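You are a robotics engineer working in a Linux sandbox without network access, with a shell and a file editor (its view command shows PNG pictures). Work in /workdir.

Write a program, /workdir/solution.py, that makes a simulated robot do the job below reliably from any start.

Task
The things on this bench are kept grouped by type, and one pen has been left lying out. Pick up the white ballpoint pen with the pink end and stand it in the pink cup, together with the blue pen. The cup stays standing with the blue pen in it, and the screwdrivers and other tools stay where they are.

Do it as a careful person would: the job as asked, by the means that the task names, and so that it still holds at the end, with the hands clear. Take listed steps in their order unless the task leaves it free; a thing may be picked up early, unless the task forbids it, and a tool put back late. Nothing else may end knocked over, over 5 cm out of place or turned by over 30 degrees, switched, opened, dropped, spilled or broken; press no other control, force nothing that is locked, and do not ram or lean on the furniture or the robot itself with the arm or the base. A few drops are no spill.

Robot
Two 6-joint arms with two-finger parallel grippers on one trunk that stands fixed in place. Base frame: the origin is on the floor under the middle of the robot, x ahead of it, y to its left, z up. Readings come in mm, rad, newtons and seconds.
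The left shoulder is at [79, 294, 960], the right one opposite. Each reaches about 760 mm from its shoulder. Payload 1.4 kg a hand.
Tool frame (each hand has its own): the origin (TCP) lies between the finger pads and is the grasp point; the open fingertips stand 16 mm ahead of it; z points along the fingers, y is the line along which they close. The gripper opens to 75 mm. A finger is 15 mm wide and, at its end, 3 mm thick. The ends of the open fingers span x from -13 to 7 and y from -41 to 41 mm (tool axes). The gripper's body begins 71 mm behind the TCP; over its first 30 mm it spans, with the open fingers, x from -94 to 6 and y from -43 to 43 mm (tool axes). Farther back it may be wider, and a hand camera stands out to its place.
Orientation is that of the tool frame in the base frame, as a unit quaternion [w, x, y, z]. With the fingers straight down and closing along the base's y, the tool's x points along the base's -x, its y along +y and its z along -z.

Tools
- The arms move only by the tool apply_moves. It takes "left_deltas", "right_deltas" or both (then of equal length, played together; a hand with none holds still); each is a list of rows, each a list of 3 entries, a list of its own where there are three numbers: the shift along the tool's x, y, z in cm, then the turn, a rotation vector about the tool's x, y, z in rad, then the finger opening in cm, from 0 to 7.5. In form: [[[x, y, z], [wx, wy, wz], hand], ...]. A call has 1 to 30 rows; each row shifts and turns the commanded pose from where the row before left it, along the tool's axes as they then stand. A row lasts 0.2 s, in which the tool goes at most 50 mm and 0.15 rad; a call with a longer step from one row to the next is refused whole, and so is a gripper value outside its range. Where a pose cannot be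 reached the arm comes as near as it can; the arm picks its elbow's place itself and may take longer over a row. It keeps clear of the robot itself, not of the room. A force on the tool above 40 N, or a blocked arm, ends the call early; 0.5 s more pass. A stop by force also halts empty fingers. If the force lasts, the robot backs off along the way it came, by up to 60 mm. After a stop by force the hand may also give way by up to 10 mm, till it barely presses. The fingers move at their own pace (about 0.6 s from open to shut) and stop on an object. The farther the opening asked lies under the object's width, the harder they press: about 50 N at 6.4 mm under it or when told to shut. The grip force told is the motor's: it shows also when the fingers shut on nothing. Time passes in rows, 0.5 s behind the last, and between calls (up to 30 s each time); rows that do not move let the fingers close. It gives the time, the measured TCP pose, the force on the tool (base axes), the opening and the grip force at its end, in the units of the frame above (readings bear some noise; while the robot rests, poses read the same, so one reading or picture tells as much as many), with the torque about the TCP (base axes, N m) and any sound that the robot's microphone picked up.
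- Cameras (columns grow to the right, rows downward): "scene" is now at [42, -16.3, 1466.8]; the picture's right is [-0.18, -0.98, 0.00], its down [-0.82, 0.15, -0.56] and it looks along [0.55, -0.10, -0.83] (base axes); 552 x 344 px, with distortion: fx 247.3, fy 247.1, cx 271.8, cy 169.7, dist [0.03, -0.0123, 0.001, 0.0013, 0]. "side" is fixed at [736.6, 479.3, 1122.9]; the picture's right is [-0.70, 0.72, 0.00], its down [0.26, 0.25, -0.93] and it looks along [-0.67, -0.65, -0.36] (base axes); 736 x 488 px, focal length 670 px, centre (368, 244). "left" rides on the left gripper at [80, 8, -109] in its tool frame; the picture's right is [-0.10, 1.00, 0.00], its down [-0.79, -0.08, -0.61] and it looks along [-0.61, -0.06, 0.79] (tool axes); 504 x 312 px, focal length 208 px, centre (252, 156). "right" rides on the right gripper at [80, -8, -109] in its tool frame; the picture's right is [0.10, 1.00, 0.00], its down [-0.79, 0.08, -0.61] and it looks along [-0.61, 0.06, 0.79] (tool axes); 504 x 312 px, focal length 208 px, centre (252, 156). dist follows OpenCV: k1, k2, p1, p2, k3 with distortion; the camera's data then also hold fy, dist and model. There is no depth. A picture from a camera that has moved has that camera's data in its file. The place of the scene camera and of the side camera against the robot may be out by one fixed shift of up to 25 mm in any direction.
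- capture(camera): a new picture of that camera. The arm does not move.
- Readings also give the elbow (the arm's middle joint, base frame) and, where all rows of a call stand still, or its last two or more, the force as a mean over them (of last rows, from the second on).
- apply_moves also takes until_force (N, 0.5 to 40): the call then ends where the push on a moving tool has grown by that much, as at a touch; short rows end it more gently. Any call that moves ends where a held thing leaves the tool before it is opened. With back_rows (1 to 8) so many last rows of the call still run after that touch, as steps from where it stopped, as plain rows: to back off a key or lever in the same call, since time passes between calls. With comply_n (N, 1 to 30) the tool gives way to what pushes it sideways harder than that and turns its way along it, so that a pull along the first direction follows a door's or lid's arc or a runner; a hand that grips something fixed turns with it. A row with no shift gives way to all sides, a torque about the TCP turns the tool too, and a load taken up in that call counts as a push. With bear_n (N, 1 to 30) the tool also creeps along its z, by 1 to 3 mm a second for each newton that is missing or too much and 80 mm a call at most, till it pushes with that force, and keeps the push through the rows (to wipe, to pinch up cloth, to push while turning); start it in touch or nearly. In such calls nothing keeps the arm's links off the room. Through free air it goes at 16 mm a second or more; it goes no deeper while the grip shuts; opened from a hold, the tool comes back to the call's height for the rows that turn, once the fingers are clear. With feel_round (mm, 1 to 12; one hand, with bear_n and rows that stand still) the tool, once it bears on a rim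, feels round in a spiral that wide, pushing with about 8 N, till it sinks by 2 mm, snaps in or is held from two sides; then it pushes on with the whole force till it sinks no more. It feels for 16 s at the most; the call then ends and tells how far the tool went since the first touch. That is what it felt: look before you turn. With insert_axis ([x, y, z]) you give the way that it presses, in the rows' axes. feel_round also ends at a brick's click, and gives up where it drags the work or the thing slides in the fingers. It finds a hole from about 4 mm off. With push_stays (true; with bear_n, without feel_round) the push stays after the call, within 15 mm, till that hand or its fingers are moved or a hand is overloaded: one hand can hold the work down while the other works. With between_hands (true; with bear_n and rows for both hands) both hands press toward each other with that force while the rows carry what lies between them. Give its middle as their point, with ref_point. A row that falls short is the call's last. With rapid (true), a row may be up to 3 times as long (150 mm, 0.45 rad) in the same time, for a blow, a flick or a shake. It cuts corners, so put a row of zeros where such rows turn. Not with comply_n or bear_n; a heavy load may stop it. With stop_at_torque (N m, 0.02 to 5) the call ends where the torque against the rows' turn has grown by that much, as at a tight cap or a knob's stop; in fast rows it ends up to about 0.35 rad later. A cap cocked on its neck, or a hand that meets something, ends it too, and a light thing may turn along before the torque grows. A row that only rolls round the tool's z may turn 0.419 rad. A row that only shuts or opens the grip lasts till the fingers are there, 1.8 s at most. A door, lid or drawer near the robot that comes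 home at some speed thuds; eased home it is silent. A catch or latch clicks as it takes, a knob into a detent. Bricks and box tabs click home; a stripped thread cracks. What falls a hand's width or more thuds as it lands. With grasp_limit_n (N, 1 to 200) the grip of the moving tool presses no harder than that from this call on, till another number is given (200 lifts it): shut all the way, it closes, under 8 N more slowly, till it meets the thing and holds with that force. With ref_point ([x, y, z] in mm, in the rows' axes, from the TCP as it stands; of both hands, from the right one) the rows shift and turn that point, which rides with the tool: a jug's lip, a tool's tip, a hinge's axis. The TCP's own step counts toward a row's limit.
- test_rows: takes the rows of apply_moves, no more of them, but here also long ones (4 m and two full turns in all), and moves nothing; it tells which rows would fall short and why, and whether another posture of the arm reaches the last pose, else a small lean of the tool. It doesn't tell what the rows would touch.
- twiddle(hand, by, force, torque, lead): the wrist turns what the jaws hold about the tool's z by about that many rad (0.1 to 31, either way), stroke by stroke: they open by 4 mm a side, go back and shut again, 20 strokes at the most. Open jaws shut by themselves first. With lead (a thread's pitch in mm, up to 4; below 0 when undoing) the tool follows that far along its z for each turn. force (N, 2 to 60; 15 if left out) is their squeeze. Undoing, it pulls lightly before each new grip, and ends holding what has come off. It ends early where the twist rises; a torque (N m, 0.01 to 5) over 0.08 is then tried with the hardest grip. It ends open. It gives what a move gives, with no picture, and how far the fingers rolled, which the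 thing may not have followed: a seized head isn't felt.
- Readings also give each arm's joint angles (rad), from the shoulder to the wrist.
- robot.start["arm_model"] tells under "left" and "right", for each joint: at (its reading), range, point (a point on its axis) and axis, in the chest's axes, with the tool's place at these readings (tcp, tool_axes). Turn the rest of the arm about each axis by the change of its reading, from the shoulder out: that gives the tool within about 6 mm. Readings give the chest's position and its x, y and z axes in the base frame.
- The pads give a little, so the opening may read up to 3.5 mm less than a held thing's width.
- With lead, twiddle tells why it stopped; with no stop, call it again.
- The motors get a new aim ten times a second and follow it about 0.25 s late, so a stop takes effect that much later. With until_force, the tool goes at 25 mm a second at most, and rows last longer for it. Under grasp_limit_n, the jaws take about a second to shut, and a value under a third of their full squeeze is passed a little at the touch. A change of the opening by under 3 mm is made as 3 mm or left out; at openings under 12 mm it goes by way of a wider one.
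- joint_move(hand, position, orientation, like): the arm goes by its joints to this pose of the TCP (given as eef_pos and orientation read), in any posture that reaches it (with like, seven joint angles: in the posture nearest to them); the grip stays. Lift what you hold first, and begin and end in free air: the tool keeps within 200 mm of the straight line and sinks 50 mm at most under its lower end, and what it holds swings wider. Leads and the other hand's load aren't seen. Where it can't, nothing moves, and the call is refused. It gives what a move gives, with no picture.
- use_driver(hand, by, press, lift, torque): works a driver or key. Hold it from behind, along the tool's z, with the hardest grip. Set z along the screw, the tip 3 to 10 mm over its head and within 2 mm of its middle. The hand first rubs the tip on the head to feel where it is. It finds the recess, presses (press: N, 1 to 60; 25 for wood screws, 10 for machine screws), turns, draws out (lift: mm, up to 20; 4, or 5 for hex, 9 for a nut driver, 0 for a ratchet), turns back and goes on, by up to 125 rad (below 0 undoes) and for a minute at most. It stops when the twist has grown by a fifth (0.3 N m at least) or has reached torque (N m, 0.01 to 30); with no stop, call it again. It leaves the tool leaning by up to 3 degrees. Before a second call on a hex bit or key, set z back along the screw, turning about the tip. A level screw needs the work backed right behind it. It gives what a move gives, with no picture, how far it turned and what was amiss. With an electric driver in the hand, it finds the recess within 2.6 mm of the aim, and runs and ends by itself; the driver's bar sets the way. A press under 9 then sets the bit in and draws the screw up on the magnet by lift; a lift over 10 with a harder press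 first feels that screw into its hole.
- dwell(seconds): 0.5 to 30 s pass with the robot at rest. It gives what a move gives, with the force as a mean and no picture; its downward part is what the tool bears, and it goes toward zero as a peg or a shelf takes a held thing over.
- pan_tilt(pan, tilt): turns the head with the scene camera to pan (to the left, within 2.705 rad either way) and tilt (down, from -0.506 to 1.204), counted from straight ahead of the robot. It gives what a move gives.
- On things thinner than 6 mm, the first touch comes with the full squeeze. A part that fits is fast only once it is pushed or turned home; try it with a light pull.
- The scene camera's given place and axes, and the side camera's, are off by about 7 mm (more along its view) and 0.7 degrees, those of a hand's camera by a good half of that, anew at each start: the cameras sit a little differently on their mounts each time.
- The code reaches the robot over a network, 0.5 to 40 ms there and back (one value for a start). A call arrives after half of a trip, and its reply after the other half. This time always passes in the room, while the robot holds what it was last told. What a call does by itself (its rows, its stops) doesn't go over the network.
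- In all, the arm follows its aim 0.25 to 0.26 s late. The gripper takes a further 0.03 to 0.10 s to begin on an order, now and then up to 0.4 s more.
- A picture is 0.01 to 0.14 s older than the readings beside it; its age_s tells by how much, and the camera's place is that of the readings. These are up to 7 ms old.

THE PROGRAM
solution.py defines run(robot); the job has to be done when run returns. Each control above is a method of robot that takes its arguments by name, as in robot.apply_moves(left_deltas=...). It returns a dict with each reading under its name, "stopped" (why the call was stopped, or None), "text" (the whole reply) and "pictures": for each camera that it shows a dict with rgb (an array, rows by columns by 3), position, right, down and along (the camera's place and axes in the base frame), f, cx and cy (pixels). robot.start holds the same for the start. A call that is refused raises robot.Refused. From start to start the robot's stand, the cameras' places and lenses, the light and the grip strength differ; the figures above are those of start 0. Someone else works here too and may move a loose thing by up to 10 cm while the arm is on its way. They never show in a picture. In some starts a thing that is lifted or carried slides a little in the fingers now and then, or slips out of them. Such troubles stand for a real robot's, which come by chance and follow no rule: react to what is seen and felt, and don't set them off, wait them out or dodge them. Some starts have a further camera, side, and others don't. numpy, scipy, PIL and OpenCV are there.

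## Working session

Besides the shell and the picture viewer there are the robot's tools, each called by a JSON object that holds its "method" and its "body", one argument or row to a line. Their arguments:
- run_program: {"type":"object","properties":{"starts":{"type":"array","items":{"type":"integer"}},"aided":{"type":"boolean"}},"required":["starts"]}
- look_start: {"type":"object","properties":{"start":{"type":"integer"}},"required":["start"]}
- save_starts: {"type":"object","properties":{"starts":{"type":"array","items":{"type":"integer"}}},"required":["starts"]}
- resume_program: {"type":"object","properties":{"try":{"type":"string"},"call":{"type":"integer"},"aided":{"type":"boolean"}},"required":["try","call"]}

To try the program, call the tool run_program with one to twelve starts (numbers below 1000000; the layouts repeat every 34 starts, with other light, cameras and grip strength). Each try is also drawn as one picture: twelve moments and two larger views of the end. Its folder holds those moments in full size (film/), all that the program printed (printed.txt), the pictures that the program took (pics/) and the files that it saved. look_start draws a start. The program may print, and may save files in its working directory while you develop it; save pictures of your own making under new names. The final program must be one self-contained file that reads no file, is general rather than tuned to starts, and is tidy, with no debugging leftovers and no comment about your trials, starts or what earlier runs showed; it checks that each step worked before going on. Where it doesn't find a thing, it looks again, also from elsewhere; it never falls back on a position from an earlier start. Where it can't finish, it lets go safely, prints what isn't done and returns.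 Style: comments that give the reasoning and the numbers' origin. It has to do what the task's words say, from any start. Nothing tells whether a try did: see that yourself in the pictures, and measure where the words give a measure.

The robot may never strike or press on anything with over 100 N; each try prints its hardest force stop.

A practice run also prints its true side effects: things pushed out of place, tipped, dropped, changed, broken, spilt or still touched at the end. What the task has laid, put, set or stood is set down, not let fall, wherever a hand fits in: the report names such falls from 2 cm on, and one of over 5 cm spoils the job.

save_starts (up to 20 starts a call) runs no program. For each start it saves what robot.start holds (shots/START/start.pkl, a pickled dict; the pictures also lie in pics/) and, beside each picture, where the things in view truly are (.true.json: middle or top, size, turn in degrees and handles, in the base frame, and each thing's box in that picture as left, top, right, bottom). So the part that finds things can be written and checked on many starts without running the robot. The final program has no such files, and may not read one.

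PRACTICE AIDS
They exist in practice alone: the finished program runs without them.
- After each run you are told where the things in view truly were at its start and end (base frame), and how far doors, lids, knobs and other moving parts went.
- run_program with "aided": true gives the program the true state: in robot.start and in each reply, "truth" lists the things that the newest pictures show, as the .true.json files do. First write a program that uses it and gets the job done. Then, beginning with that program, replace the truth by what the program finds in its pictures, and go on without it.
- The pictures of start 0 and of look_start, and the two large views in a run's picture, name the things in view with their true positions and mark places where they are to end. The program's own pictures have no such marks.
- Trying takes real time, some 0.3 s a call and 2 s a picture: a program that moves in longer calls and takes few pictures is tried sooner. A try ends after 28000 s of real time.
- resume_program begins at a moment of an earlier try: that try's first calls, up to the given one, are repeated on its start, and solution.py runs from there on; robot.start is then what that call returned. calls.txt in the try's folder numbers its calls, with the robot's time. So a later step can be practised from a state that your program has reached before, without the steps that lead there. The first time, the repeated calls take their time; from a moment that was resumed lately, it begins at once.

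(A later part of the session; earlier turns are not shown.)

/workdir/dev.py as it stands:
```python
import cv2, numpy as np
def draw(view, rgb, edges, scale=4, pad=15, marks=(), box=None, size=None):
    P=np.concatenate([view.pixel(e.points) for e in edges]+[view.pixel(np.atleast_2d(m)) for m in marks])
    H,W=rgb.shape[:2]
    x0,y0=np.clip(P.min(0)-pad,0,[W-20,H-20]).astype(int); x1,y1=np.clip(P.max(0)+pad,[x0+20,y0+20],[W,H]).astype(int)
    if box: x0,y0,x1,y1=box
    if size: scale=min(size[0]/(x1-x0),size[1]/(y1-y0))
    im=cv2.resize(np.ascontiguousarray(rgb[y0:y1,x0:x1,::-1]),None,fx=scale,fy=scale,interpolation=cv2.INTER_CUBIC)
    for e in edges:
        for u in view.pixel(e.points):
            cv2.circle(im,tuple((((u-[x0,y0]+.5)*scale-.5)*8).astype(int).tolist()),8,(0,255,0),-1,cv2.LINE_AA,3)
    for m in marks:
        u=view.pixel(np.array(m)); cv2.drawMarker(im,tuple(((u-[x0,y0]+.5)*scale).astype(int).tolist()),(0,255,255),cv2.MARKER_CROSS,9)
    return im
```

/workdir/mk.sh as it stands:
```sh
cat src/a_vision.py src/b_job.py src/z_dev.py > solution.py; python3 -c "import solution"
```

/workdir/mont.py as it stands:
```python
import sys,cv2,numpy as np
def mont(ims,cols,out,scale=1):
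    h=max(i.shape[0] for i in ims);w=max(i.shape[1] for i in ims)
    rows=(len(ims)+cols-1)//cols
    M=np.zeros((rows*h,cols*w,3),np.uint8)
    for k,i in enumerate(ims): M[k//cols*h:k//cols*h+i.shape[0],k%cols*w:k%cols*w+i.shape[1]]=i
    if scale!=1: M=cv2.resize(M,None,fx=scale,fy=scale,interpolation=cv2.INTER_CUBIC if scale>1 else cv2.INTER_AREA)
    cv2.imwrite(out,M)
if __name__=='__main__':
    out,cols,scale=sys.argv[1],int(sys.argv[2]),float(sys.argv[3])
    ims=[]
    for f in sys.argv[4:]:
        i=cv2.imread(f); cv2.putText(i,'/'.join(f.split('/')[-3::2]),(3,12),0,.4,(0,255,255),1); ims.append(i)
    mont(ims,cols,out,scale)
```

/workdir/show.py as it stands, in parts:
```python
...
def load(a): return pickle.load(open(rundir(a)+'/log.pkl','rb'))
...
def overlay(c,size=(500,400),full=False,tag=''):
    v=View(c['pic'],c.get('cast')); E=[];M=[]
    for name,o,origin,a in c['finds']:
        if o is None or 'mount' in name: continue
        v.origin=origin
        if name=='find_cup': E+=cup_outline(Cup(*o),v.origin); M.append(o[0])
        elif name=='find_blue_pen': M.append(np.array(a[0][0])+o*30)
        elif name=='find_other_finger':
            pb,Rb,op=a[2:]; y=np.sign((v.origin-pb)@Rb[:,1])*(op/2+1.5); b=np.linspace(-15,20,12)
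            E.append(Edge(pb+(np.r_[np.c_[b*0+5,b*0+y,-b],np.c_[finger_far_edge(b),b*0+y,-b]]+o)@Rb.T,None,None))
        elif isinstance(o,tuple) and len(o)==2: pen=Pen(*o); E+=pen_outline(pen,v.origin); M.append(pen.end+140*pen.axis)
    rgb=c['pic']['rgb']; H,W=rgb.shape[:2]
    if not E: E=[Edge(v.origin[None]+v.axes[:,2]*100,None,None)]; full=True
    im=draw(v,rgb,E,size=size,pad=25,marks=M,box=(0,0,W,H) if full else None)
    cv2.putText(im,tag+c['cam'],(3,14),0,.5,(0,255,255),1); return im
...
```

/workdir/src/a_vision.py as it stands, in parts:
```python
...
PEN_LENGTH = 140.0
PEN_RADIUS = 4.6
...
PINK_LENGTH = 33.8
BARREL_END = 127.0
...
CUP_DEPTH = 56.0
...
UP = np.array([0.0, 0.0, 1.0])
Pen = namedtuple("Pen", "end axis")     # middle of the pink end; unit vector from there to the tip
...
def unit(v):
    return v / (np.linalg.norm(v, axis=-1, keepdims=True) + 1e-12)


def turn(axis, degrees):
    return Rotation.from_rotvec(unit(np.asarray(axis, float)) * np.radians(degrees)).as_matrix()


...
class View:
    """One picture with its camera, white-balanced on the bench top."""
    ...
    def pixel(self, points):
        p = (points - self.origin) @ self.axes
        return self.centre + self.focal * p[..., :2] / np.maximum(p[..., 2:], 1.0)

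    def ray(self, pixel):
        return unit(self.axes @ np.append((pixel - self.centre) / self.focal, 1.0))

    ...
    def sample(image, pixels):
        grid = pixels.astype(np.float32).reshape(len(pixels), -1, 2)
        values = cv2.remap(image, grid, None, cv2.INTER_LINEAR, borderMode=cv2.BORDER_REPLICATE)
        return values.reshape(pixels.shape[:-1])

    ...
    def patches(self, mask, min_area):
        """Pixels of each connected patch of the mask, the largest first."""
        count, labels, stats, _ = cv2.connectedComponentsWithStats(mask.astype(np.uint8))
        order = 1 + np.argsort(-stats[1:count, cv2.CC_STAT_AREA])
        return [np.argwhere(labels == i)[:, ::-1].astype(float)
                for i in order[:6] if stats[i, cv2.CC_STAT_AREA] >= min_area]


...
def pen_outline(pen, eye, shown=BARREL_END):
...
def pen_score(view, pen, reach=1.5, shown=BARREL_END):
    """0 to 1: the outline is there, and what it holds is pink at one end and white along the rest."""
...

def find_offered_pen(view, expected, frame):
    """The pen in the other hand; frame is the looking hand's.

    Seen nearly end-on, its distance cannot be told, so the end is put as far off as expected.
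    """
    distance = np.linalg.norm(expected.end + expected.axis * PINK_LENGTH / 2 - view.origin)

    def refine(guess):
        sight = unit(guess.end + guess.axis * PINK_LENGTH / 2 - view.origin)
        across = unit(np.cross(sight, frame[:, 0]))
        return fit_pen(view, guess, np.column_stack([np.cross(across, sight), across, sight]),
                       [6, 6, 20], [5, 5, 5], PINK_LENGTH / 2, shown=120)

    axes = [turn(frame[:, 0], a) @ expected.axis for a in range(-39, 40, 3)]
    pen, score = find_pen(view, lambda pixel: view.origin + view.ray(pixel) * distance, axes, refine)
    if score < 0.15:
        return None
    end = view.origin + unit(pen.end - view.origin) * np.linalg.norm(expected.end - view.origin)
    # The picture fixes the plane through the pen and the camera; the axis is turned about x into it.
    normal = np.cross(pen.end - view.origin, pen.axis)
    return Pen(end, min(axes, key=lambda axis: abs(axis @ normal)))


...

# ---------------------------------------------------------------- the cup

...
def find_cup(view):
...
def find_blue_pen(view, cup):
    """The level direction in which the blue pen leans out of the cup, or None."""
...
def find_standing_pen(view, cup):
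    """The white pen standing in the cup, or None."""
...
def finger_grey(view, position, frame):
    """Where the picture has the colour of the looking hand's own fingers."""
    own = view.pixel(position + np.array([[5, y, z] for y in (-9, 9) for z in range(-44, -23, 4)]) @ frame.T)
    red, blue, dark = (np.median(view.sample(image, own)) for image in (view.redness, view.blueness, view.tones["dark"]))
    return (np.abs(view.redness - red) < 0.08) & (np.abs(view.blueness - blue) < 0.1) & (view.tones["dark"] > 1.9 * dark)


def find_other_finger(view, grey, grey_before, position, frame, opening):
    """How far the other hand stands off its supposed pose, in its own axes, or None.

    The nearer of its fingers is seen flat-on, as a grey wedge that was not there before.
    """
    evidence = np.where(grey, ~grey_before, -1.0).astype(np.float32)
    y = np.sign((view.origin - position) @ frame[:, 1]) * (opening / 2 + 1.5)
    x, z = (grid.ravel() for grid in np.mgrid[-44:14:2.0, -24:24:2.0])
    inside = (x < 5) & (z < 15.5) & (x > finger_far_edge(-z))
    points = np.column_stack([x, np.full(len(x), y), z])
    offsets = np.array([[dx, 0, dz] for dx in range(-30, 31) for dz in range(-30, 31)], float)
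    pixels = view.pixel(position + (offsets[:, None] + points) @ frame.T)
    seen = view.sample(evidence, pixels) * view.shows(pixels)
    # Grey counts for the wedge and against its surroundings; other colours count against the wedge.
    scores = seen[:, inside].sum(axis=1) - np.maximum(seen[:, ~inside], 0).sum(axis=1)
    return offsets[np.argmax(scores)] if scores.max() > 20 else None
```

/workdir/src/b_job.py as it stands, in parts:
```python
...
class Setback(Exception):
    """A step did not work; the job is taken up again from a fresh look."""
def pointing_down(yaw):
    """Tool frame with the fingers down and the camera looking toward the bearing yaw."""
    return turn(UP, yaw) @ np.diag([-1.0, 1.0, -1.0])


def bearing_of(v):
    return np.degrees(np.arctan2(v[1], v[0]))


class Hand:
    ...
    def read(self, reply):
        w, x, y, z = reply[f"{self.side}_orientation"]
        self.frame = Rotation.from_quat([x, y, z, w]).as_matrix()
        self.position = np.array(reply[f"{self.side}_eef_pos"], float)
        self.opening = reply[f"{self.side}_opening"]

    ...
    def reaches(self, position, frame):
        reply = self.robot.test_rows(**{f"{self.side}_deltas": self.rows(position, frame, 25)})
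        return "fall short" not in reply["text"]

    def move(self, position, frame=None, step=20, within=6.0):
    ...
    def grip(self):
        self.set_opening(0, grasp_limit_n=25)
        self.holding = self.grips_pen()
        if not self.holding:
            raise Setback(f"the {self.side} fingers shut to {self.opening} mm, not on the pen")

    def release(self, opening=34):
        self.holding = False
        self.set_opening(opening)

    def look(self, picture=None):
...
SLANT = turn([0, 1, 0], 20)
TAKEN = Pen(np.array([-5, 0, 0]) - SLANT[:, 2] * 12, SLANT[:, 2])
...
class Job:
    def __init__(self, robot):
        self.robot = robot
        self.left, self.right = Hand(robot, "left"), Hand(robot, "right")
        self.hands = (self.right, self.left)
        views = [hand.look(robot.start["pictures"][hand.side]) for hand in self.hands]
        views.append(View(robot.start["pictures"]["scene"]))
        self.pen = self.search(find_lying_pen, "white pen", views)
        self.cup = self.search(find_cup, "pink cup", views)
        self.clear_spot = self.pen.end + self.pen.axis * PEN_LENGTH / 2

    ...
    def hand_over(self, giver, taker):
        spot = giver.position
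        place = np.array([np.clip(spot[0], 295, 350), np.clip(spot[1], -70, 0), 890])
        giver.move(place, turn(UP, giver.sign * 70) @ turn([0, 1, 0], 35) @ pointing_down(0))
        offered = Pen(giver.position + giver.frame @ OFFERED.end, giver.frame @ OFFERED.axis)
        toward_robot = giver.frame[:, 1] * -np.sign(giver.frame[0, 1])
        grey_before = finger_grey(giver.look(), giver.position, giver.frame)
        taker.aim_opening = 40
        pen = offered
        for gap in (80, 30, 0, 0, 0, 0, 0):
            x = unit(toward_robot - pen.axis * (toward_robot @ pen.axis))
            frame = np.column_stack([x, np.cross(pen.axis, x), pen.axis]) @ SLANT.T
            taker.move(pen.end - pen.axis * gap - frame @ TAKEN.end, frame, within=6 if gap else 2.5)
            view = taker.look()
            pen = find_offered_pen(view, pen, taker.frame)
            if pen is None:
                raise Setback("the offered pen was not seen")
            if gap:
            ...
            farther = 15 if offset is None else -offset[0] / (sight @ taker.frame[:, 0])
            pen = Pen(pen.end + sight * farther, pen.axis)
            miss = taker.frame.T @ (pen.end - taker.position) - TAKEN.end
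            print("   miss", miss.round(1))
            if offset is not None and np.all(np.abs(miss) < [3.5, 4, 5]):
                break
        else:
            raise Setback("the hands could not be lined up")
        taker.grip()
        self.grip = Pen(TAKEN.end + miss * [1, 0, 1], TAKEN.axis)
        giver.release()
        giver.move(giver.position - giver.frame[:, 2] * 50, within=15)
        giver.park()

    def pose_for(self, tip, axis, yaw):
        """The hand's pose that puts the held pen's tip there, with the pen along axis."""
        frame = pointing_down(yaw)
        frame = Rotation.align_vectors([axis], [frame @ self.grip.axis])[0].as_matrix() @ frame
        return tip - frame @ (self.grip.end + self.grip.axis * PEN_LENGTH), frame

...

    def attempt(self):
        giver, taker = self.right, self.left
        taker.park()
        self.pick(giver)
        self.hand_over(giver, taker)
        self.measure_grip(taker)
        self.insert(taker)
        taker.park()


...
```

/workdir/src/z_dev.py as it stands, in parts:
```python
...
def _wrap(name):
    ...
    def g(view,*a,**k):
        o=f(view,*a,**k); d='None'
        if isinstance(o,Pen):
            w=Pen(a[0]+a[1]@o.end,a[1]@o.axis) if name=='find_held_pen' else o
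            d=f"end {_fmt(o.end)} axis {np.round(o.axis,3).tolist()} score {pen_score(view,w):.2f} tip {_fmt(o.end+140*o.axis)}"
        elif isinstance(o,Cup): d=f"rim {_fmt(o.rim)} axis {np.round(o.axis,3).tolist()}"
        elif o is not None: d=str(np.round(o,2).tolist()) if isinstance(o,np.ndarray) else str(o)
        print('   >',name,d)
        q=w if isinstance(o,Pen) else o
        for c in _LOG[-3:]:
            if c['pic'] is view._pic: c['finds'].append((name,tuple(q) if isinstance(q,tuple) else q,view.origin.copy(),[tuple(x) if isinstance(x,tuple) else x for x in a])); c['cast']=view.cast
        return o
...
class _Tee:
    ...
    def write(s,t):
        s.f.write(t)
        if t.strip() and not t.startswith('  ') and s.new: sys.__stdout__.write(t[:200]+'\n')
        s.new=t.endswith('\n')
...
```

View /workdir/v/a.png

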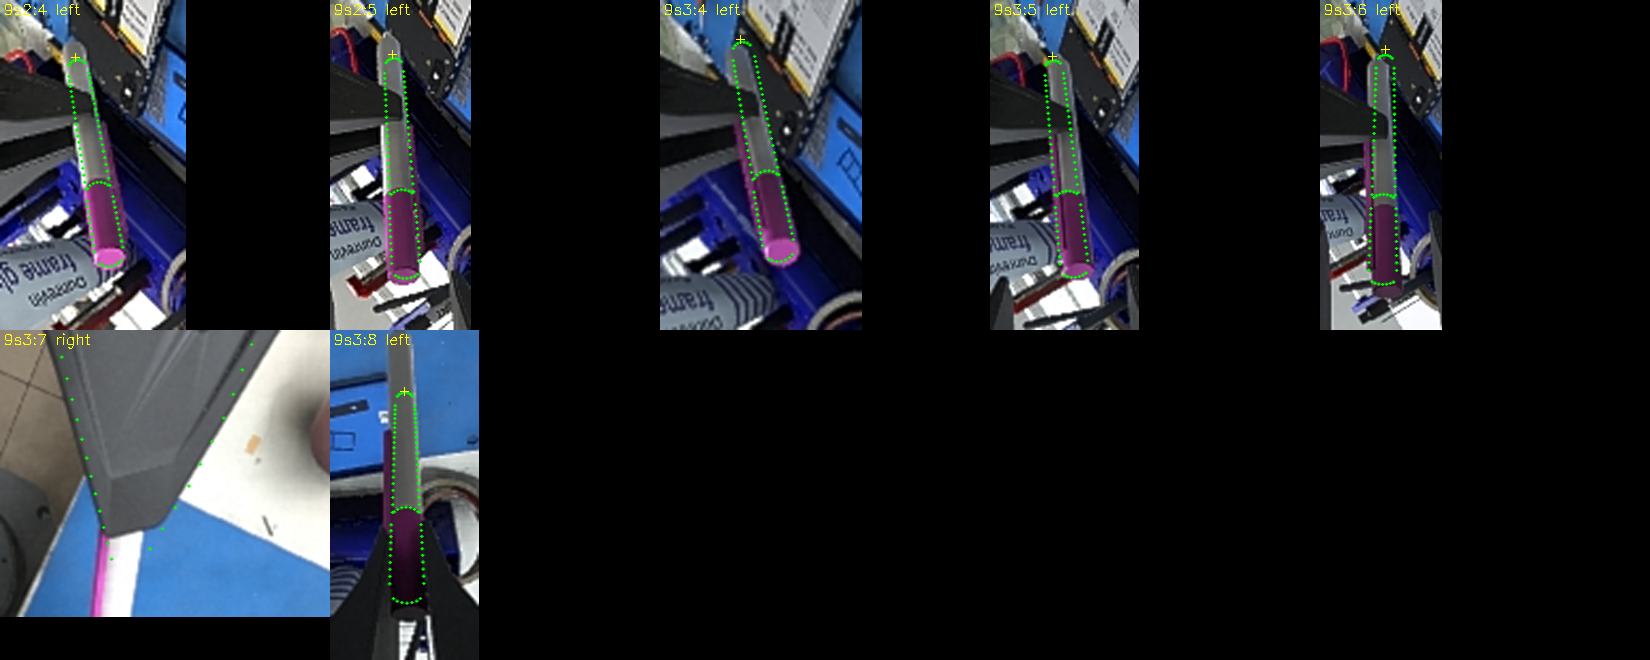

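```bash
cd /workdir && python3 - <<'E'
s=open('src/a_vision.py').read()
a=s.index('def find_offered_pen'); b=s.index('# ---------------------------------------------------------------- the cup')
s=s[:a]+'''def along_pen(view, ends, axes, lengths, offsets):
    """Pixels on the near side of many pens at once: [pen, length from the pink end, offset to the side]."""
    ends, axes = (np.reshape(v, (-1, 1, 1, 3)) for v in (ends, axes))
    side = unit(np.cross(axes, view.origin - ends))
    front = np.cross(side, axes) * PEN_RADIUS * 0.85
    return view.pixel(ends + front + axes * np.reshape(lengths, (-1, 1, 1)) + side * np.reshape(offsets, (-1, 1)))


def pink_part_scores(view, ends, axes, first=2):
    """Up to 1 for pens that are pink from first to PINK_LENGTH, and neither beyond nor beside it.

    Goes by the colour alone, so it holds in the deep shade of a hand, where edges fade.
    """
    def pink(start, stop, offsets):
        return view.sample(view.pink, along_pen(view, ends, axes, np.linspace(start, stop, 12), offsets)).mean(axis=(1, 2))

    # The clip runs on along the barrel, but covers only a third of its width.
    return (pink(first, PINK_LENGTH, [-3, 0, 3]) - pink(first, PINK_LENGTH, [-8, 8]) / 2
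            - pink(PINK_LENGTH, 2 * PINK_LENGTH - first, [-3, -1, 1, 3]) / 2)


def find_offered_pen(view, expected, frame):
    """The pen in the other hand, or None; frame is the looking hand's.

    One picture does not tell its distance, so that is kept as expected. It may have swivelled about x.
    """
    middle = expected.end + expected.axis * PINK_LENGTH / 2
    places = [view.origin + view.ray(patch.mean(axis=0)) * np.linalg.norm(middle - view.origin)
              for patch in view.patches(view.pink > 0, 40)]
    axes = [turn(frame[:, 0], a) @ expected.axis for a in range(-30, 31, 3)]
    pens = [Pen(place + frame[:, 1] * aside - axis * back, axis)
            for place in places if np.linalg.norm(place - middle) < 70
            for axis in axes for aside in range(-3, 4) for back in np.arange(10, 32, 1.5)]
    if not pens:
        return None
    scores = pink_part_scores(view, *zip(*pens))
    # Several guesses fit about as well; their mean is steadier than the best of them.
    end, axis = np.mean([pen for pen, score in zip(pens, scores) if score > scores.max() - 0.03], axis=0)
    return Pen(end, unit(axis)) if scores.max() > 0.5 else None


def find_slide(view, pen):
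    """How much farther along the held pen its pink part ends than supposed, or None."""
    slides = np.arange(-25, 30, 0.5)
    scores = pink_part_scores(view, pen.end + slides[:, None] * pen.axis, pen.axis, first=PINK_LENGTH - 9)
    return slides[scores > scores.max() - 0.03].mean() if scores.max() > 0.4 else None


def find_held_pen(view, supposed):
    """The pen that the looking hand holds lengthwise, seen against the blue mat; None if it is not.

    It lies in the plane between the pads, which the camera sees nearly edge-on, so the picture gives just
    two bearings: where the pink part ends and where the barrel ends. The first point is kept on the supposed
    line, as it is next to the pads; the second is the barrel's length away from it.
    """
    slide = find_slide(view, supposed)
    if slide is None:
        return None
    collar = supposed.end + supposed.axis * (PINK_LENGTH + slide)
    across = np.cross(supposed.axis, collar - view.origin)
    axes = np.array([turn(across, a) @ supposed.axis for a in np.arange(-25, 25.1, 0.5)])
    ends = collar - axes * PINK_LENGTH
    blue = np.clip(view.blueness - view.redness, 0, 0.8) / 0.8

    def blueness(start, stop):
        return view.sample(blue, along_pen(view, ends, axes, np.linspace(start, stop, 12), [-2, 0, 2])).mean(axis=(1, 2))

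    scores = blueness(BARREL_END + 3, BARREL_END + 23) - blueness(BARREL_END - 17, BARREL_END + 3) - blueness(70, 110)
    best = np.argmax(scores)
    return Pen(ends[best], axes[best]) if scores[best] > 0.3 else None


'''+s[b:]
s=s.replace("np.mgrid[-44:14:2.0, -24:24:2.0]","np.mgrid[-36:14:1.5, -12:24:1.5]").replace("scores.max() > 20","scores.max() > 35")
open('src/a_vision.py','w').write(s)

s=open('src/b_job.py').read()
a=s.index('        pen = offered\n'); b=s.index('        taker.grip()')
s=s[:a]+'''        pen, sight = offered, None

        def line_up(gap, within):
            x = unit(toward_robot - pen.axis * (toward_robot @ pen.axis))
            frame = np.column_stack([x, np.cross(pen.axis, x), pen.axis]) @ SLANT.T
            taker.move(pen.end - pen.axis * gap - frame @ TAKEN.end, frame, within=within)

        for gap in (85, 40):
            line_up(gap, 6)
            view = taker.look()
            seen = find_offered_pen(view, pen, taker.frame)
            if seen is not None:
                pen, sight = seen, unit(seen.end - view.origin)
        if sight is None:
            raise Setback("the offered pen was not seen")
        for _ in range(5):
            line_up(0, 3)
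            view = giver.look()
            offset = find_other_finger(view, finger_grey(view, giver.position, giver.frame), grey_before,
                                       taker.position + offered.end - pen.end, taker.frame, taker.opening)
            farther = 15 if offset is None else -offset[0] / (sight @ taker.frame[:, 0])
            pen = Pen(pen.end + sight * farther, pen.axis)
            miss = taker.frame.T @ (pen.end - taker.position) - TAKEN.end
            print("   miss", miss.round(1))
            if offset is not None and np.all(np.abs(miss) < [3.5, 4, 5]):
                break
        else:
            raise Setback("the hands could not be lined up")
'''+s[b:]
a=s.index('    def pose_for'); b=s.index('    def attempt')
s=s[:a]+'''    def held_pen(self, hand):
        return Pen(hand.position + hand.frame @ self.grip.end, hand.frame @ self.grip.axis)

    def pose_for(self, hand, tip, lean, up=UP):
        """The hand's pose that puts the held pen's tip there, the pen leaning toward the shoulder."""
        outward = unit((tip - hand.shoulder) * [1, 1, 0])
        axis = turn(np.cross(outward, up), lean) @ -up
        frame = pointing_down(bearing_of(outward))
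        frame = Rotation.align_vectors([axis], [frame @ self.grip.axis])[0].as_matrix() @ frame
        return tip - frame @ (self.grip.end + self.grip.axis * PEN_LENGTH), frame

    def least_lean(self, hand, tip):
        spare = unit((tip - hand.shoulder) * [1, 1, 0]) * 20 + UP * 10
        for lean in (0, 7, 14, 21):
            if hand.reaches(*self.pose_for(hand, tip + spare, lean)):
                break
        return lean

    def measure_grip(self, hand):
        outward = unit((self.clear_spot - hand.shoulder) * [1, 1, 0])
        lean = self.least_lean(hand, self.clear_spot - outward * 25 + UP * 45)
        tip = self.clear_spot + (UP - outward * np.tan(np.radians(30 + lean))) * 45
        hand.move(*self.pose_for(hand, tip, lean), within=10)
        held = find_held_pen(hand.look(), self.held_pen(hand))
        if held is None:
            raise Setback("the held pen was not seen")
        self.grip = Pen(hand.frame.T @ (held.end - hand.position), hand.frame.T @ held.axis)
        print("   grip", self.grip)

    def insert(self, hand):
        cup = self.cup
        outward = unit((cup.rim - hand.shoulder) * [1, 1, 0])
        hand.move(hand.position + UP * 50 - outward * 30, within=20)
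        tip = cup.rim - outward * 25 + UP * 70
        hand.move(*self.pose_for(hand, tip, self.least_lean(hand, tip)), within=10)
        view = hand.look()
        cup = find_cup(view)
        if cup is None:
            raise Setback("the cup is not where it was")
        blue = find_blue_pen(view, cup)
        side = np.zeros(3) if blue is None else np.cross(UP, blue)
        side *= -np.sign(side @ outward)
        lean = self.least_lean(hand, cup.rim + UP * 28)
        for height in (28, 8, -15, -35, -52):
            aim = side * 10 - outward * np.tan(np.radians(lean)) * (height + CUP_DEPTH / 2) + cup.axis * height
            hand.move(*self.pose_for(hand, cup.rim + aim, lean, cup.axis), step=6, within=3)
            view = hand.look()
            pen = self.held_pen(hand)
            find_slide(view, pen)
            cup = find_cup(view) or cup
            print("   tip-rim", (pen.end + pen.axis * PEN_LENGTH - cup.rim).round(1), aim.round(1))
        self.cup = cup
        hand.release(32)
        hand.look()
        hand.move(hand.position - pen.axis * 50, step=10, within=15)
        hand.move(hand.position + UP * 20 - outward * 20, within=15)
        view = hand.look()
        cup = find_cup(view)
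        print("standing", cup is not None and find_standing_pen(view, cup) is not None)

'''+s[b:]
s=s.replace("self.clear_spot = self.pen.end + self.pen.axis * PEN_LENGTH / 2","self.clear_spot = self.pen.end + self.pen.axis * 95")
open('src/b_job.py','w').write(s)
s=open('src/z_dev.py').read()
s=s.replace("w=Pen(a[0]+a[1]@o.end,a[1]@o.axis) if name=='find_held_pen' else o","w=o").replace(" score {pen_score(view,w):.2f}","")
open('src/z_dev.py','w').write(s)
s=open('show.py').read()
s=s.replace("""        elif name=='find_other_finger':""","""        elif name=='find_slide': pen=Pen(*a[0]); E+=pen_outline(pen,v.origin); M.append(pen.end+140*pen.axis)
        elif name=='find_other_finger':""")
s=s.replace("    for name,o,origin,a in c['finds']:\n","    for name,o,origin,a in c['finds']:\n        if name=='find_slide' and any(f[0]=='find_held_pen' for f in c['finds']): continue\n")
open('show.py','w').write(s)
E
sh mk.sh; python3 - <<'E'
from show import *
import time
ims=[]
for r,idx in(('9s2',(4,5,6)),('9s3',(4,5,6)),('9s4',(4,5,6)),('8s4',(4,6)),('7s9',(4,5))):
    L=load(r)
    for i in idx:
        c=L[i]; v=View(c['pic'],c.get('cast')); f=[f for f in c['finds'] if f[0]=='find_offered_pen']
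        name,o,origin,a=f[0]; v.origin=origin; t=time.time()
        p=find_offered_pen(v,Pen(*a[0]),a[1]); print(r,i,p and (p.end.round(1),p.axis.round(2),pink_part_scores(v,*p).round(2)),round(time.time()-t,2))
        c['finds']=[(name,p and tuple(p),origin,a)]; ims.append(overlay(c,(200,300)))
c=load('9s3')[8]; v=View(c['pic'],c.get('cast')); name,o,origin,a=c['finds'][-1]; v.origin=origin
g=Pen(*a[2]); p=find_held_pen(v,Pen(a[0]+a[1]@g.end,a[1]@g.axis)); print(g,p and (a[1].T@(p.end-a[0]),a[1].T@p.axis)); c['finds']=[(name,p and tuple(p),origin,a)]; ims.append(overlay(c,(200,300)))
mont(ims,7,'v/a.png')
E
```

```text
9s2 4 (array([287.6,  19.8, 931.8]), array([ 0.3 , -0.81, -0.51]), array([0.92], dtype=float32)) 0.03
9s2 5 (array([285.7,  19.8, 928.4]), array([ 0.31, -0.82, -0.47]), array([0.94], dtype=float32)) 0.03
9s2 6 (array([285.7,  23.2, 927.7]), array([ 0.31, -0.82, -0.48]), array([0.96], dtype=float32)) 0.06
9s3 4 (array([324.9,  61.8, 926.1]), array([ 0.31, -0.82, -0.49]), array([0.94], dtype=float32)) 0.03
9s3 5 (array([323.6,  58.3, 924.7]), array([ 0.31, -0.82, -0.49]), array([0.92], dtype=float32)) 0.06
9s3 6 (array([323. ,  59.2, 922.4]), array([ 0.31, -0.82, -0.47]), array([0.95], dtype=float32)) 0.06
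9s4 4 (array([334.1, -12.5, 933.2]), array([ 0.3 , -0.8 , -0.52]), array([0.95], dtype=float32)) 0.03
9s4 5 (array([332.4, -12.7, 931.6]), array([ 0.31, -0.81, -0.5 ]), array([0.96], dtype=float32)) 0.1
9s4 6 (array([331.7, -11.4, 930.7]), array([ 0.3 , -0.8 , -0.51]), array([0.96], dtype=float32)) 0.05
8s4 4 (array([331.3, -10.8, 925.4]), array([ 0.32, -0.83, -0.45]), array([0.89], dtype=float32)) 0.03
8s4 6 (array([329.7, -10.9, 921.7]), array([ 0.32, -0.84, -0.43]), array([0.85], dtype=float32)) 0.03
7s9 4 (array([287.9, -17.7, 933. ]), array([ 0.29, -0.77, -0.56]), array([0.91], dtype=float32)) 0.03
7s9 5 (array([287. , -13.9, 932.2]), array([ 0.31, -0.77, -0.56]), array([0.94], dtype=float32)) 0.03
Pen(end=array([-7.57017845,  0.        , -7.35568874]), axis=array([0.34202014, 0.        , 0.93969262])) (array([ -9.81289976,  -0.01976762, -12.65705753]), array([3.50188945e-01, 5.84840966e-04, 9.36678900e-01]))
```

View /workdir/v/a.png

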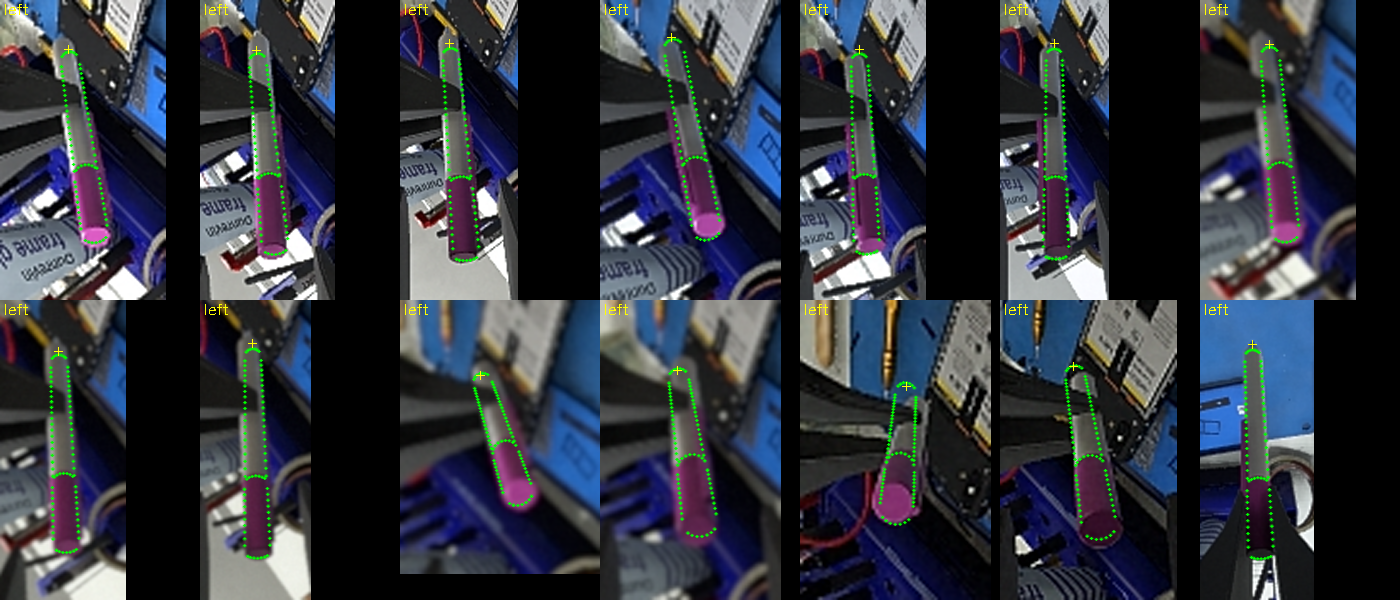

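```bash
cd /workdir && python3 - <<'E'
s=open('src/b_job.py').read()
a=s.index('        pen, sight = offered, None\n'); b=s.index('        taker.grip()')
s=s[:a]+'''        pen = offered
        for gap in (85, 35, 0, 0, 0, 0, 0):
            x = unit(toward_robot - pen.axis * (toward_robot @ pen.axis))
            frame = np.column_stack([x, np.cross(pen.axis, x), pen.axis]) @ SLANT.T
            taker.move(pen.end - pen.axis * gap - frame @ TAKEN.end, frame, within=6 if gap else 3)
            view = taker.look()
            pen = find_offered_pen(view, pen, taker.frame)
            if pen is None:
                raise Setback("the offered pen was not seen")
            if gap:
                continue
            sight = unit(pen.end - view.origin)
            view = giver.look()
            offset = find_other_finger(view, finger_grey(view, giver.position, giver.frame), grey_before,
                                       taker.position + offered.end - pen.end, taker.frame, taker.opening)
            farther = 15 if offset is None else -offset[0] / (sight @ taker.frame[:, 0])
            pen = Pen(pen.end + sight * farther, pen.axis)
            miss = taker.frame.T @ (pen.end - taker.position) - TAKEN.end
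            print("   miss", miss.round(1))
            if offset is not None and np.all(np.abs(miss) < [3.5, 4, 5]):
                break
        else:
            raise Setback("the hands could not be lined up")
'''+s[b:]
open('src/b_job.py','w').write(s)
E
sh mk.sh
```

```text
(no output)
```

{"method": "run_program", "body": {
  "starts": [2,4],
  "aided": true
}}

```text
start 2: the program ran to its end; ended at 59 s after 60 calls; force stops 0; side effects: none; picture: runs/010_start2/film.png
truly, at the start (base frame, mm): ballpoint pen middle [301.0, -57.0, 768.0], turned -90.0 degrees; cup top [360.0, 100.0, 764.0], turned -90.0 degrees; gel pen middle [354.0, 113.0, 815.0], turned -96.0 degrees; ribbon cable middle [339.0, -133.0, 774.0], turned -99.0 degrees; phone battery middle [344.0, -136.0, 773.0], turned -99.0 degrees; speaker module middle [282.0, -126.0, 771.0], turned -99.0 degrees; opened phone middle [351.0, -137.0, 772.0], turned -99.0 degrees; repair mat middle [351.0, -124.0, 761.0], turned -88.0 degrees; board cover middle [406.0, -146.0, 779.0], turned -99.0 degrees; pen cup middle [360.0, 100.0, 790.0], turned -90.0 degrees; near clamp screw middle [286.0, 193.0, 772.0], turned to -0.0 degrees (shut -3240.0, open 3240.0); near holder jaw middle [334.0, 200.0, 776.0], slid to 0.0 (shut -18.0, open 18.0); glue tube middle [503.0, -105.0, 867.0], turned -90.0 degrees; phone back cover middle [412.0, -94.0, 767.0], turned -87.0 degrees; cross screwdriver middle [503.0, -168.0, 849.0], turned -90.0 degrees; precision screwdriver middle [376.0, -231.0, 768.0], turned -90.0 degrees
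truly, at the end (base frame, mm): ballpoint pen middle [343.0, 108.0, 826.0], turned -180.0 degrees; cup top [360.0, 100.0, 764.0], turned -90.0 degrees; temperature down key middle [293.0, -373.0, 868.0], slid to -0.0 (shut 0.0, open 2.0); temperature up key middle [283.0, -395.0, 868.0], slid to -0.0 (shut 0.0, open 2.0); air flow dial middle [283.0, -382.0, 834.0], turned to 120.0 degrees (shut 0.0, open 240.0); warm preset key middle [270.0, -424.0, 868.0], slid to -0.0 (shut 0.0, open 2.0); gel pen middle [355.0, 113.0, 815.0], turned -94.0 degrees; near clamp screw middle [286.0, 193.0, 772.0], turned to -0.0 degrees (shut -3240.0, open 3240.0); near holder jaw middle [334.0, 200.0, 776.0], slid to 0.0 (shut -18.0, open 18.0); leg of the blue tweezers middle [286.0, -242.0, 768.0], turned to -0.0 degrees (shut 0.0, open 4.0); tweezers middle [294.0, -237.0, 768.0], turned -123.0 degrees; precision screwdriver middle [376.0, -231.0, 768.0], turned -90.0 degrees; glue wad middle [331.0, -293.0, 763.0], turned -91.0 degrees; board holder middle [368.0, 215.0, 770.0], turned -83.0 degrees; station power switch middle [268.0, -423.0, 829.0], turned to 12.0 degrees (shut -12.0, open 12.0); far holder jaw middle [403.0, 208.0, 776.0], slid to 0.0 (shut -18.0, open 18.0)
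truly, parts that move: near clamp screw turns from -3240 (shut) to 3240 (open) degrees: -0 at the start, -0 to -0 on the way, -0 at the end; near holder jaw slides from -18 (shut) to 18 (open) mm: 0 at the start, 0 to 0 on the way, 0 at the end; leg of the blue tweezers turns from 0 (shut) to 4 (open) degrees: -0 at the start, -0 to -0 on the way, -0 at the end; air flow dial turns from 0 (shut) to 240 (open) degrees: 120 at the start, 120 to 120 on the way, 120 at the end; pump dish slides from 0 (shut) to 7 (open) mm: -0 at the start, -0 to -0 on the way, -0 at the end; station power switch turns from -12 (shut) to 12 (open) degrees: 12 at the start, 12 to 12 on the way, 12 at the end; far holder jaw slides from -18 (shut) to 18 (open) mm: 0 at the start, 0 to 0 on the way, 0 at the end; temperature down key slides from 0 (shut) to 2 (open) mm: -0 at the start, -0 to -0 on the way, -0 at the end
standing

start 4: the program ran to its end; ended at 61 s after 61 calls; force stops 0; side effects: none; picture: runs/010_start4/film.png
truly, at the start (base frame, mm): ballpoint pen middle [351.0, -107.0, 768.0], turned -90.0 degrees; cup top [410.0, 50.0, 764.0], turned -90.0 degrees; gel pen middle [404.0, 62.0, 815.0], turned -96.0 degrees; ribbon cable middle [389.0, -183.0, 774.0], turned -99.0 degrees; speaker module middle [332.0, -176.0, 771.0], turned -99.0 degrees; phone battery middle [394.0, -186.0, 773.0], turned -99.0 degrees; near clamp screw middle [336.0, 143.0, 772.0], turned to -0.0 degrees (shut -3240.0, open 3240.0); opened phone middle [401.0, -187.0, 772.0], turned -99.0 degrees; near holder jaw middle [384.0, 150.0, 776.0], slid to 0.0 (shut -18.0, open 18.0); pen cup middle [410.0, 50.0, 790.0], turned -90.0 degrees; repair mat middle [401.0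, -174.0, 761.0], turned -88.0 degrees; board cover middle [456.0, -196.0, 779.0], turned -99.0 degrees; leg of the blue tweezers middle [336.0, -292.0, 768.0], turned to -0.0 degrees (shut 0.0, open 4.0); precision screwdriver middle [426.0, -281.0, 768.0], turned -90.0 degrees; tweezers middle [344.0, -287.0, 768.0], turned -123.0 degrees; board holder middle [418.0, 165.0, 770.0], turned -83.0 degrees
truly, at the end (base frame, mm): ballpoint pen middle [392.0, 58.0, 826.0], turned 121.0 degrees; cup top [410.0, 50.0, 764.0], turned -90.0 degrees; temperature down key middle [343.0, -423.0, 868.0], slid to -0.0 (shut 0.0, open 2.0); leg of the blue tweezers middle [336.0, -292.0, 768.0], turned to -0.0 degrees (shut 0.0, open 4.0); speaker module middle [332.0, -176.0, 771.0], turned -99.0 degrees; tweezers middle [344.0, -287.0, 768.0], turned -123.0 degrees; temperature up key middle [333.0, -445.0, 868.0], slid to -0.0 (shut 0.0, open 2.0); ribbon cable middle [389.0, -184.0, 774.0], turned -99.0 degrees; phone battery middle [394.0, -186.0, 773.0], turned -99.0 degrees; near clamp screw middle [336.0, 143.0, 772.0], turned to -0.0 degrees (shut -3240.0, open 3240.0); air flow dial middle [333.0, -432.0, 834.0], turned to 120.0 degrees (shut 0.0, open 240.0); opened phone middle [401.0, -187.0, 772.0], turned -99.0 degrees; near holder jaw middle [384.0, 150.0, 776.0], slid to 0.0 (shut -18.0, open 18.0); precision screwdriver middle [426.0, -281.0, 768.0], turned -90.0 degrees; warm preset key middle [320.0, -474.0, 868.0], slid to -0.0 (shut 0.0, open 2.0); repair mat middle [401.0, -174.0, 761.0], turned -88.0 degrees
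truly, parts that move: near clamp screw turns from -3240 (shut) to 3240 (open) degrees: -0 at the start, -0 to -0 on the way, -0 at the end; near holder jaw slides from -18 (shut) to 18 (open) mm: 0 at the start, 0 to 0 on the way, 0 at the end; leg of the blue tweezers turns from 0 (shut) to 4 (open) degrees: -0 at the start, -0 to -0 on the way, -0 at the end; air flow dial turns from 0 (shut) to 240 (open) degrees: 120 at the start, 120 to 120 on the way, 120 at the end; far holder jaw slides from -18 (shut) to 18 (open) mm: 0 at the start, 0 to 0 on the way, 0 at the end; temperature down key slides from 0 (shut) to 2 (open) mm: -0 at the start, -0 to -0 on the way, -0 at the end; temperature up key slides from 0 (shut) to 2 (open) mm: -0 at the start, -0 to -0 on the way, -0 at the end; warm preset key slides from 0 (shut) to 2 (open) mm: -0 at the start, -0 to -0 on the way, -0 at the end
standing
```

```bash
cd /workdir && sed -n '/miss/,$p' runs/010_start4/trace.txt | sed 's/ CUP=[^ ]* [^ ]* [^ ]*//' | cut -c1-170; python3 show.py 10s2:8,9,10,11,12,13,14,15,16,17 10s4:8,9,10,11,12,13,14,15,16,17; python3 -c "
import cv2;a=cv2.imread('v/a.png');cv2.imwrite('v/a.png',cv2.resize(a,None,fx=.8,fy=.8,interpolation=cv2.INTER_AREA))"
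```

```text
   miss [-1.2  2.6  0.5]
  #29 t30.0 l n2 [324.2, -23.3, 925.9] F[-0.3, 1.7, 0.7] op9.4 
  #30 t31.1 r n2 [350.0, -69.0, 891.7] F[3.8, 1.2, -0.6] op33.9 
  #31 t32.2 r n3 [358.1, -95.7, 931.1] F[-0.2, 1.4, -3.1] op33.9 
  #32 t35.1 r n12 [291.6, -240.3, 1001.7] F[5.3, 1.0, 2.8] op33.9 
  #33 test every row is in reach
  #34 t38.5 l n14 [370.0, -75.7, 953.0] F[-5.7, 6.8, -3.2] op9.4 
  #35 CAP8 left PEN=[378.0, -73.0, 889.0]/108.0/4 GEL=[404.0, 62.0, 815.0]/-96.0/27
   > find_slide 2.25
   > find_held_pen end [374.3, -81.1, 964.5] axis [-0.014, 0.006, -1.0] tip [372.4, -80.3, 824.5]
   grip Pen(end=array([-10.6417757 ,  -0.05842535,  -8.23831164]), axis=array([0.37456634, 0.00172856, 0.9271985 ]))
  #36 t39.7 l n3 [347.2, -59.6, 992.6] F[-2.8, 3.7, -3.8] op9.4 
  #37 test every row is in reach
  #38 t41.8 l n8 [391.1, 71.7, 1031.8] F[6.6, -5.1, 5.0] op9.4 
  #39 CAP9 left PEN=[399.0, 74.0, 968.0]/125.0/3 GEL=[404.0, 62.0, 815.0]/-96.0/27
   > find_cup rim [411.5, 36.5, 824.2] axis [-0.02, 0.054, 0.998]
   > find_blue_pen [-0.59, 0.81, 0.0]
  #40 test every row is in reach
  #41 t44.6 l n10 [395.8, 48.3, 985.7] F[1.5, -0.3, 1.6] op9.4 
  #42 t45.5 l n2 [394.2, 42.8, 982.4] F[-4.7, 4.6, -0.9] op9.4 
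  #43 CAP10 left PEN=[404.0, 42.0, 919.0]/121.0/1 GEL=[404.0, 62.0, 815.0]/-96.0/27
   > find_slide -0.25
   > find_cup rim [408.1, 36.5, 822.9] axis [-0.012, 0.026, 1.0]
   tip-rim [-5.  -6.1 31.9] [-8.6 -4.4 28. ]
  #44 t47.1 l n4 [391.8, 37.3, 960.6] F[1.1, 0.6, 2.5] op9.4 
  #45 CAP11 left PEN=[400.0, 39.0, 897.0]/120.0/1 GEL=[404.0, 62.0, 815.0]/-96.0/27
   > find_slide -0.25
   > find_cup rim [408.2, 38.0, 822.8] axis [-0.01, 0.054, 0.999]
   tip-rim [-10.   -8.7   9.7] [-8.2 -5.7  8. ]
  #46 t48.9 l n5 [393.3, 41.7, 932.1] F[0.8, -1.4, 1.8] op9.4 
  #47 t49.6 l n1 [393.8, 42.1, 930.6] F[1.7, -2.4, 0.5] op9.4 
  #48 t50.3 l n1 [393.8, 42.5, 932.3] F[2.3, -2.9, -0.5] op9.4 
  #49 t51.1 l n1 [393.8, 42.8, 936.2] F[1.3, -1.7, -0.8] op9.4 
  #50 CAP12 left PEN=[401.0, 41.0, 872.0]/121.0/0 GEL=[404.0, 62.0, 815.0]/-96.0/27
   > find_slide -0.75
   > find_cup rim [409.0, 41.0, 825.7] axis [0.001, 0.046, 0.999]
   tip-rim [ -8.1 -10.  -17.3] [ -7.9  -6.7 -15. ]
  #51 t52.4 l n3 [396.5, 42.7, 930.3] F[-0.5, 0.4, 1.5] op9.4 
  #52 t53.3 l n2 [395.2, 45.0, 916.7] F[-2.4, -0.8, 0.8] op9.4 
  #53 CAP13 left PEN=[401.0, 44.0, 854.0]/121.0/1 GEL=[404.0, 62.0, 815.0]/-96.0/27
   > find_slide 0.25
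   > find_cup rim [408.4, 42.3, 825.4] axis [-0.002, 0.046, 0.999]
   tip-rim [ -8.7  -6.9 -36.8] [ -8.1  -7.5 -35. ]
  #54 t54.7 l n3 [396.0, 43.9, 903.1] F[-0.4, 0.1, 2.3] op9.4 
  #55 CAP14 left PEN=[403.0, 43.0, 840.0]/121.0/1 GEL=[404.0, 62.0, 815.0]/-96.0/27
   > find_slide 0.25
   > find_cup rim [407.9, 42.0, 825.2] axis [-0.002, 0.045, 0.999]
   tip-rim [ -6.   -8.7 -50.1] [ -8.   -8.3 -51.9]
  #56 t56.0 l n2 [396.0, 43.8, 902.6] F[-0.1, -0.2, 0.7] op32.4 
  #57 CAP15 left PEN=[392.0, 58.0, 826.0]/121.0/29 GEL=[404.0, 62.0, 815.0]/-96.0/28
  #58 t57.6 l n5 [393.3, 46.6, 939.6] F[-0.8, -0.8, -1.8] op32.4 
  #59 t58.5 l n2 [380.4, 56.1, 963.6] F[5.5, -3.6, 1.1] op32.4 
  #60 CAP16 left PEN=[392.0, 58.0, 826.0]/121.0/29 GEL=[404.0, 62.0, 815.0]/-96.0/28
   > find_cup rim [776.4, -271.8, 839.1] axis [0.193, -0.098, 0.976]
   > find_standing_pen None
standing False
  #61 t60.9 l n7 [289.4, 241.7, 1003.7] F[4.0, -1.5, 2.9] op32.4 
```

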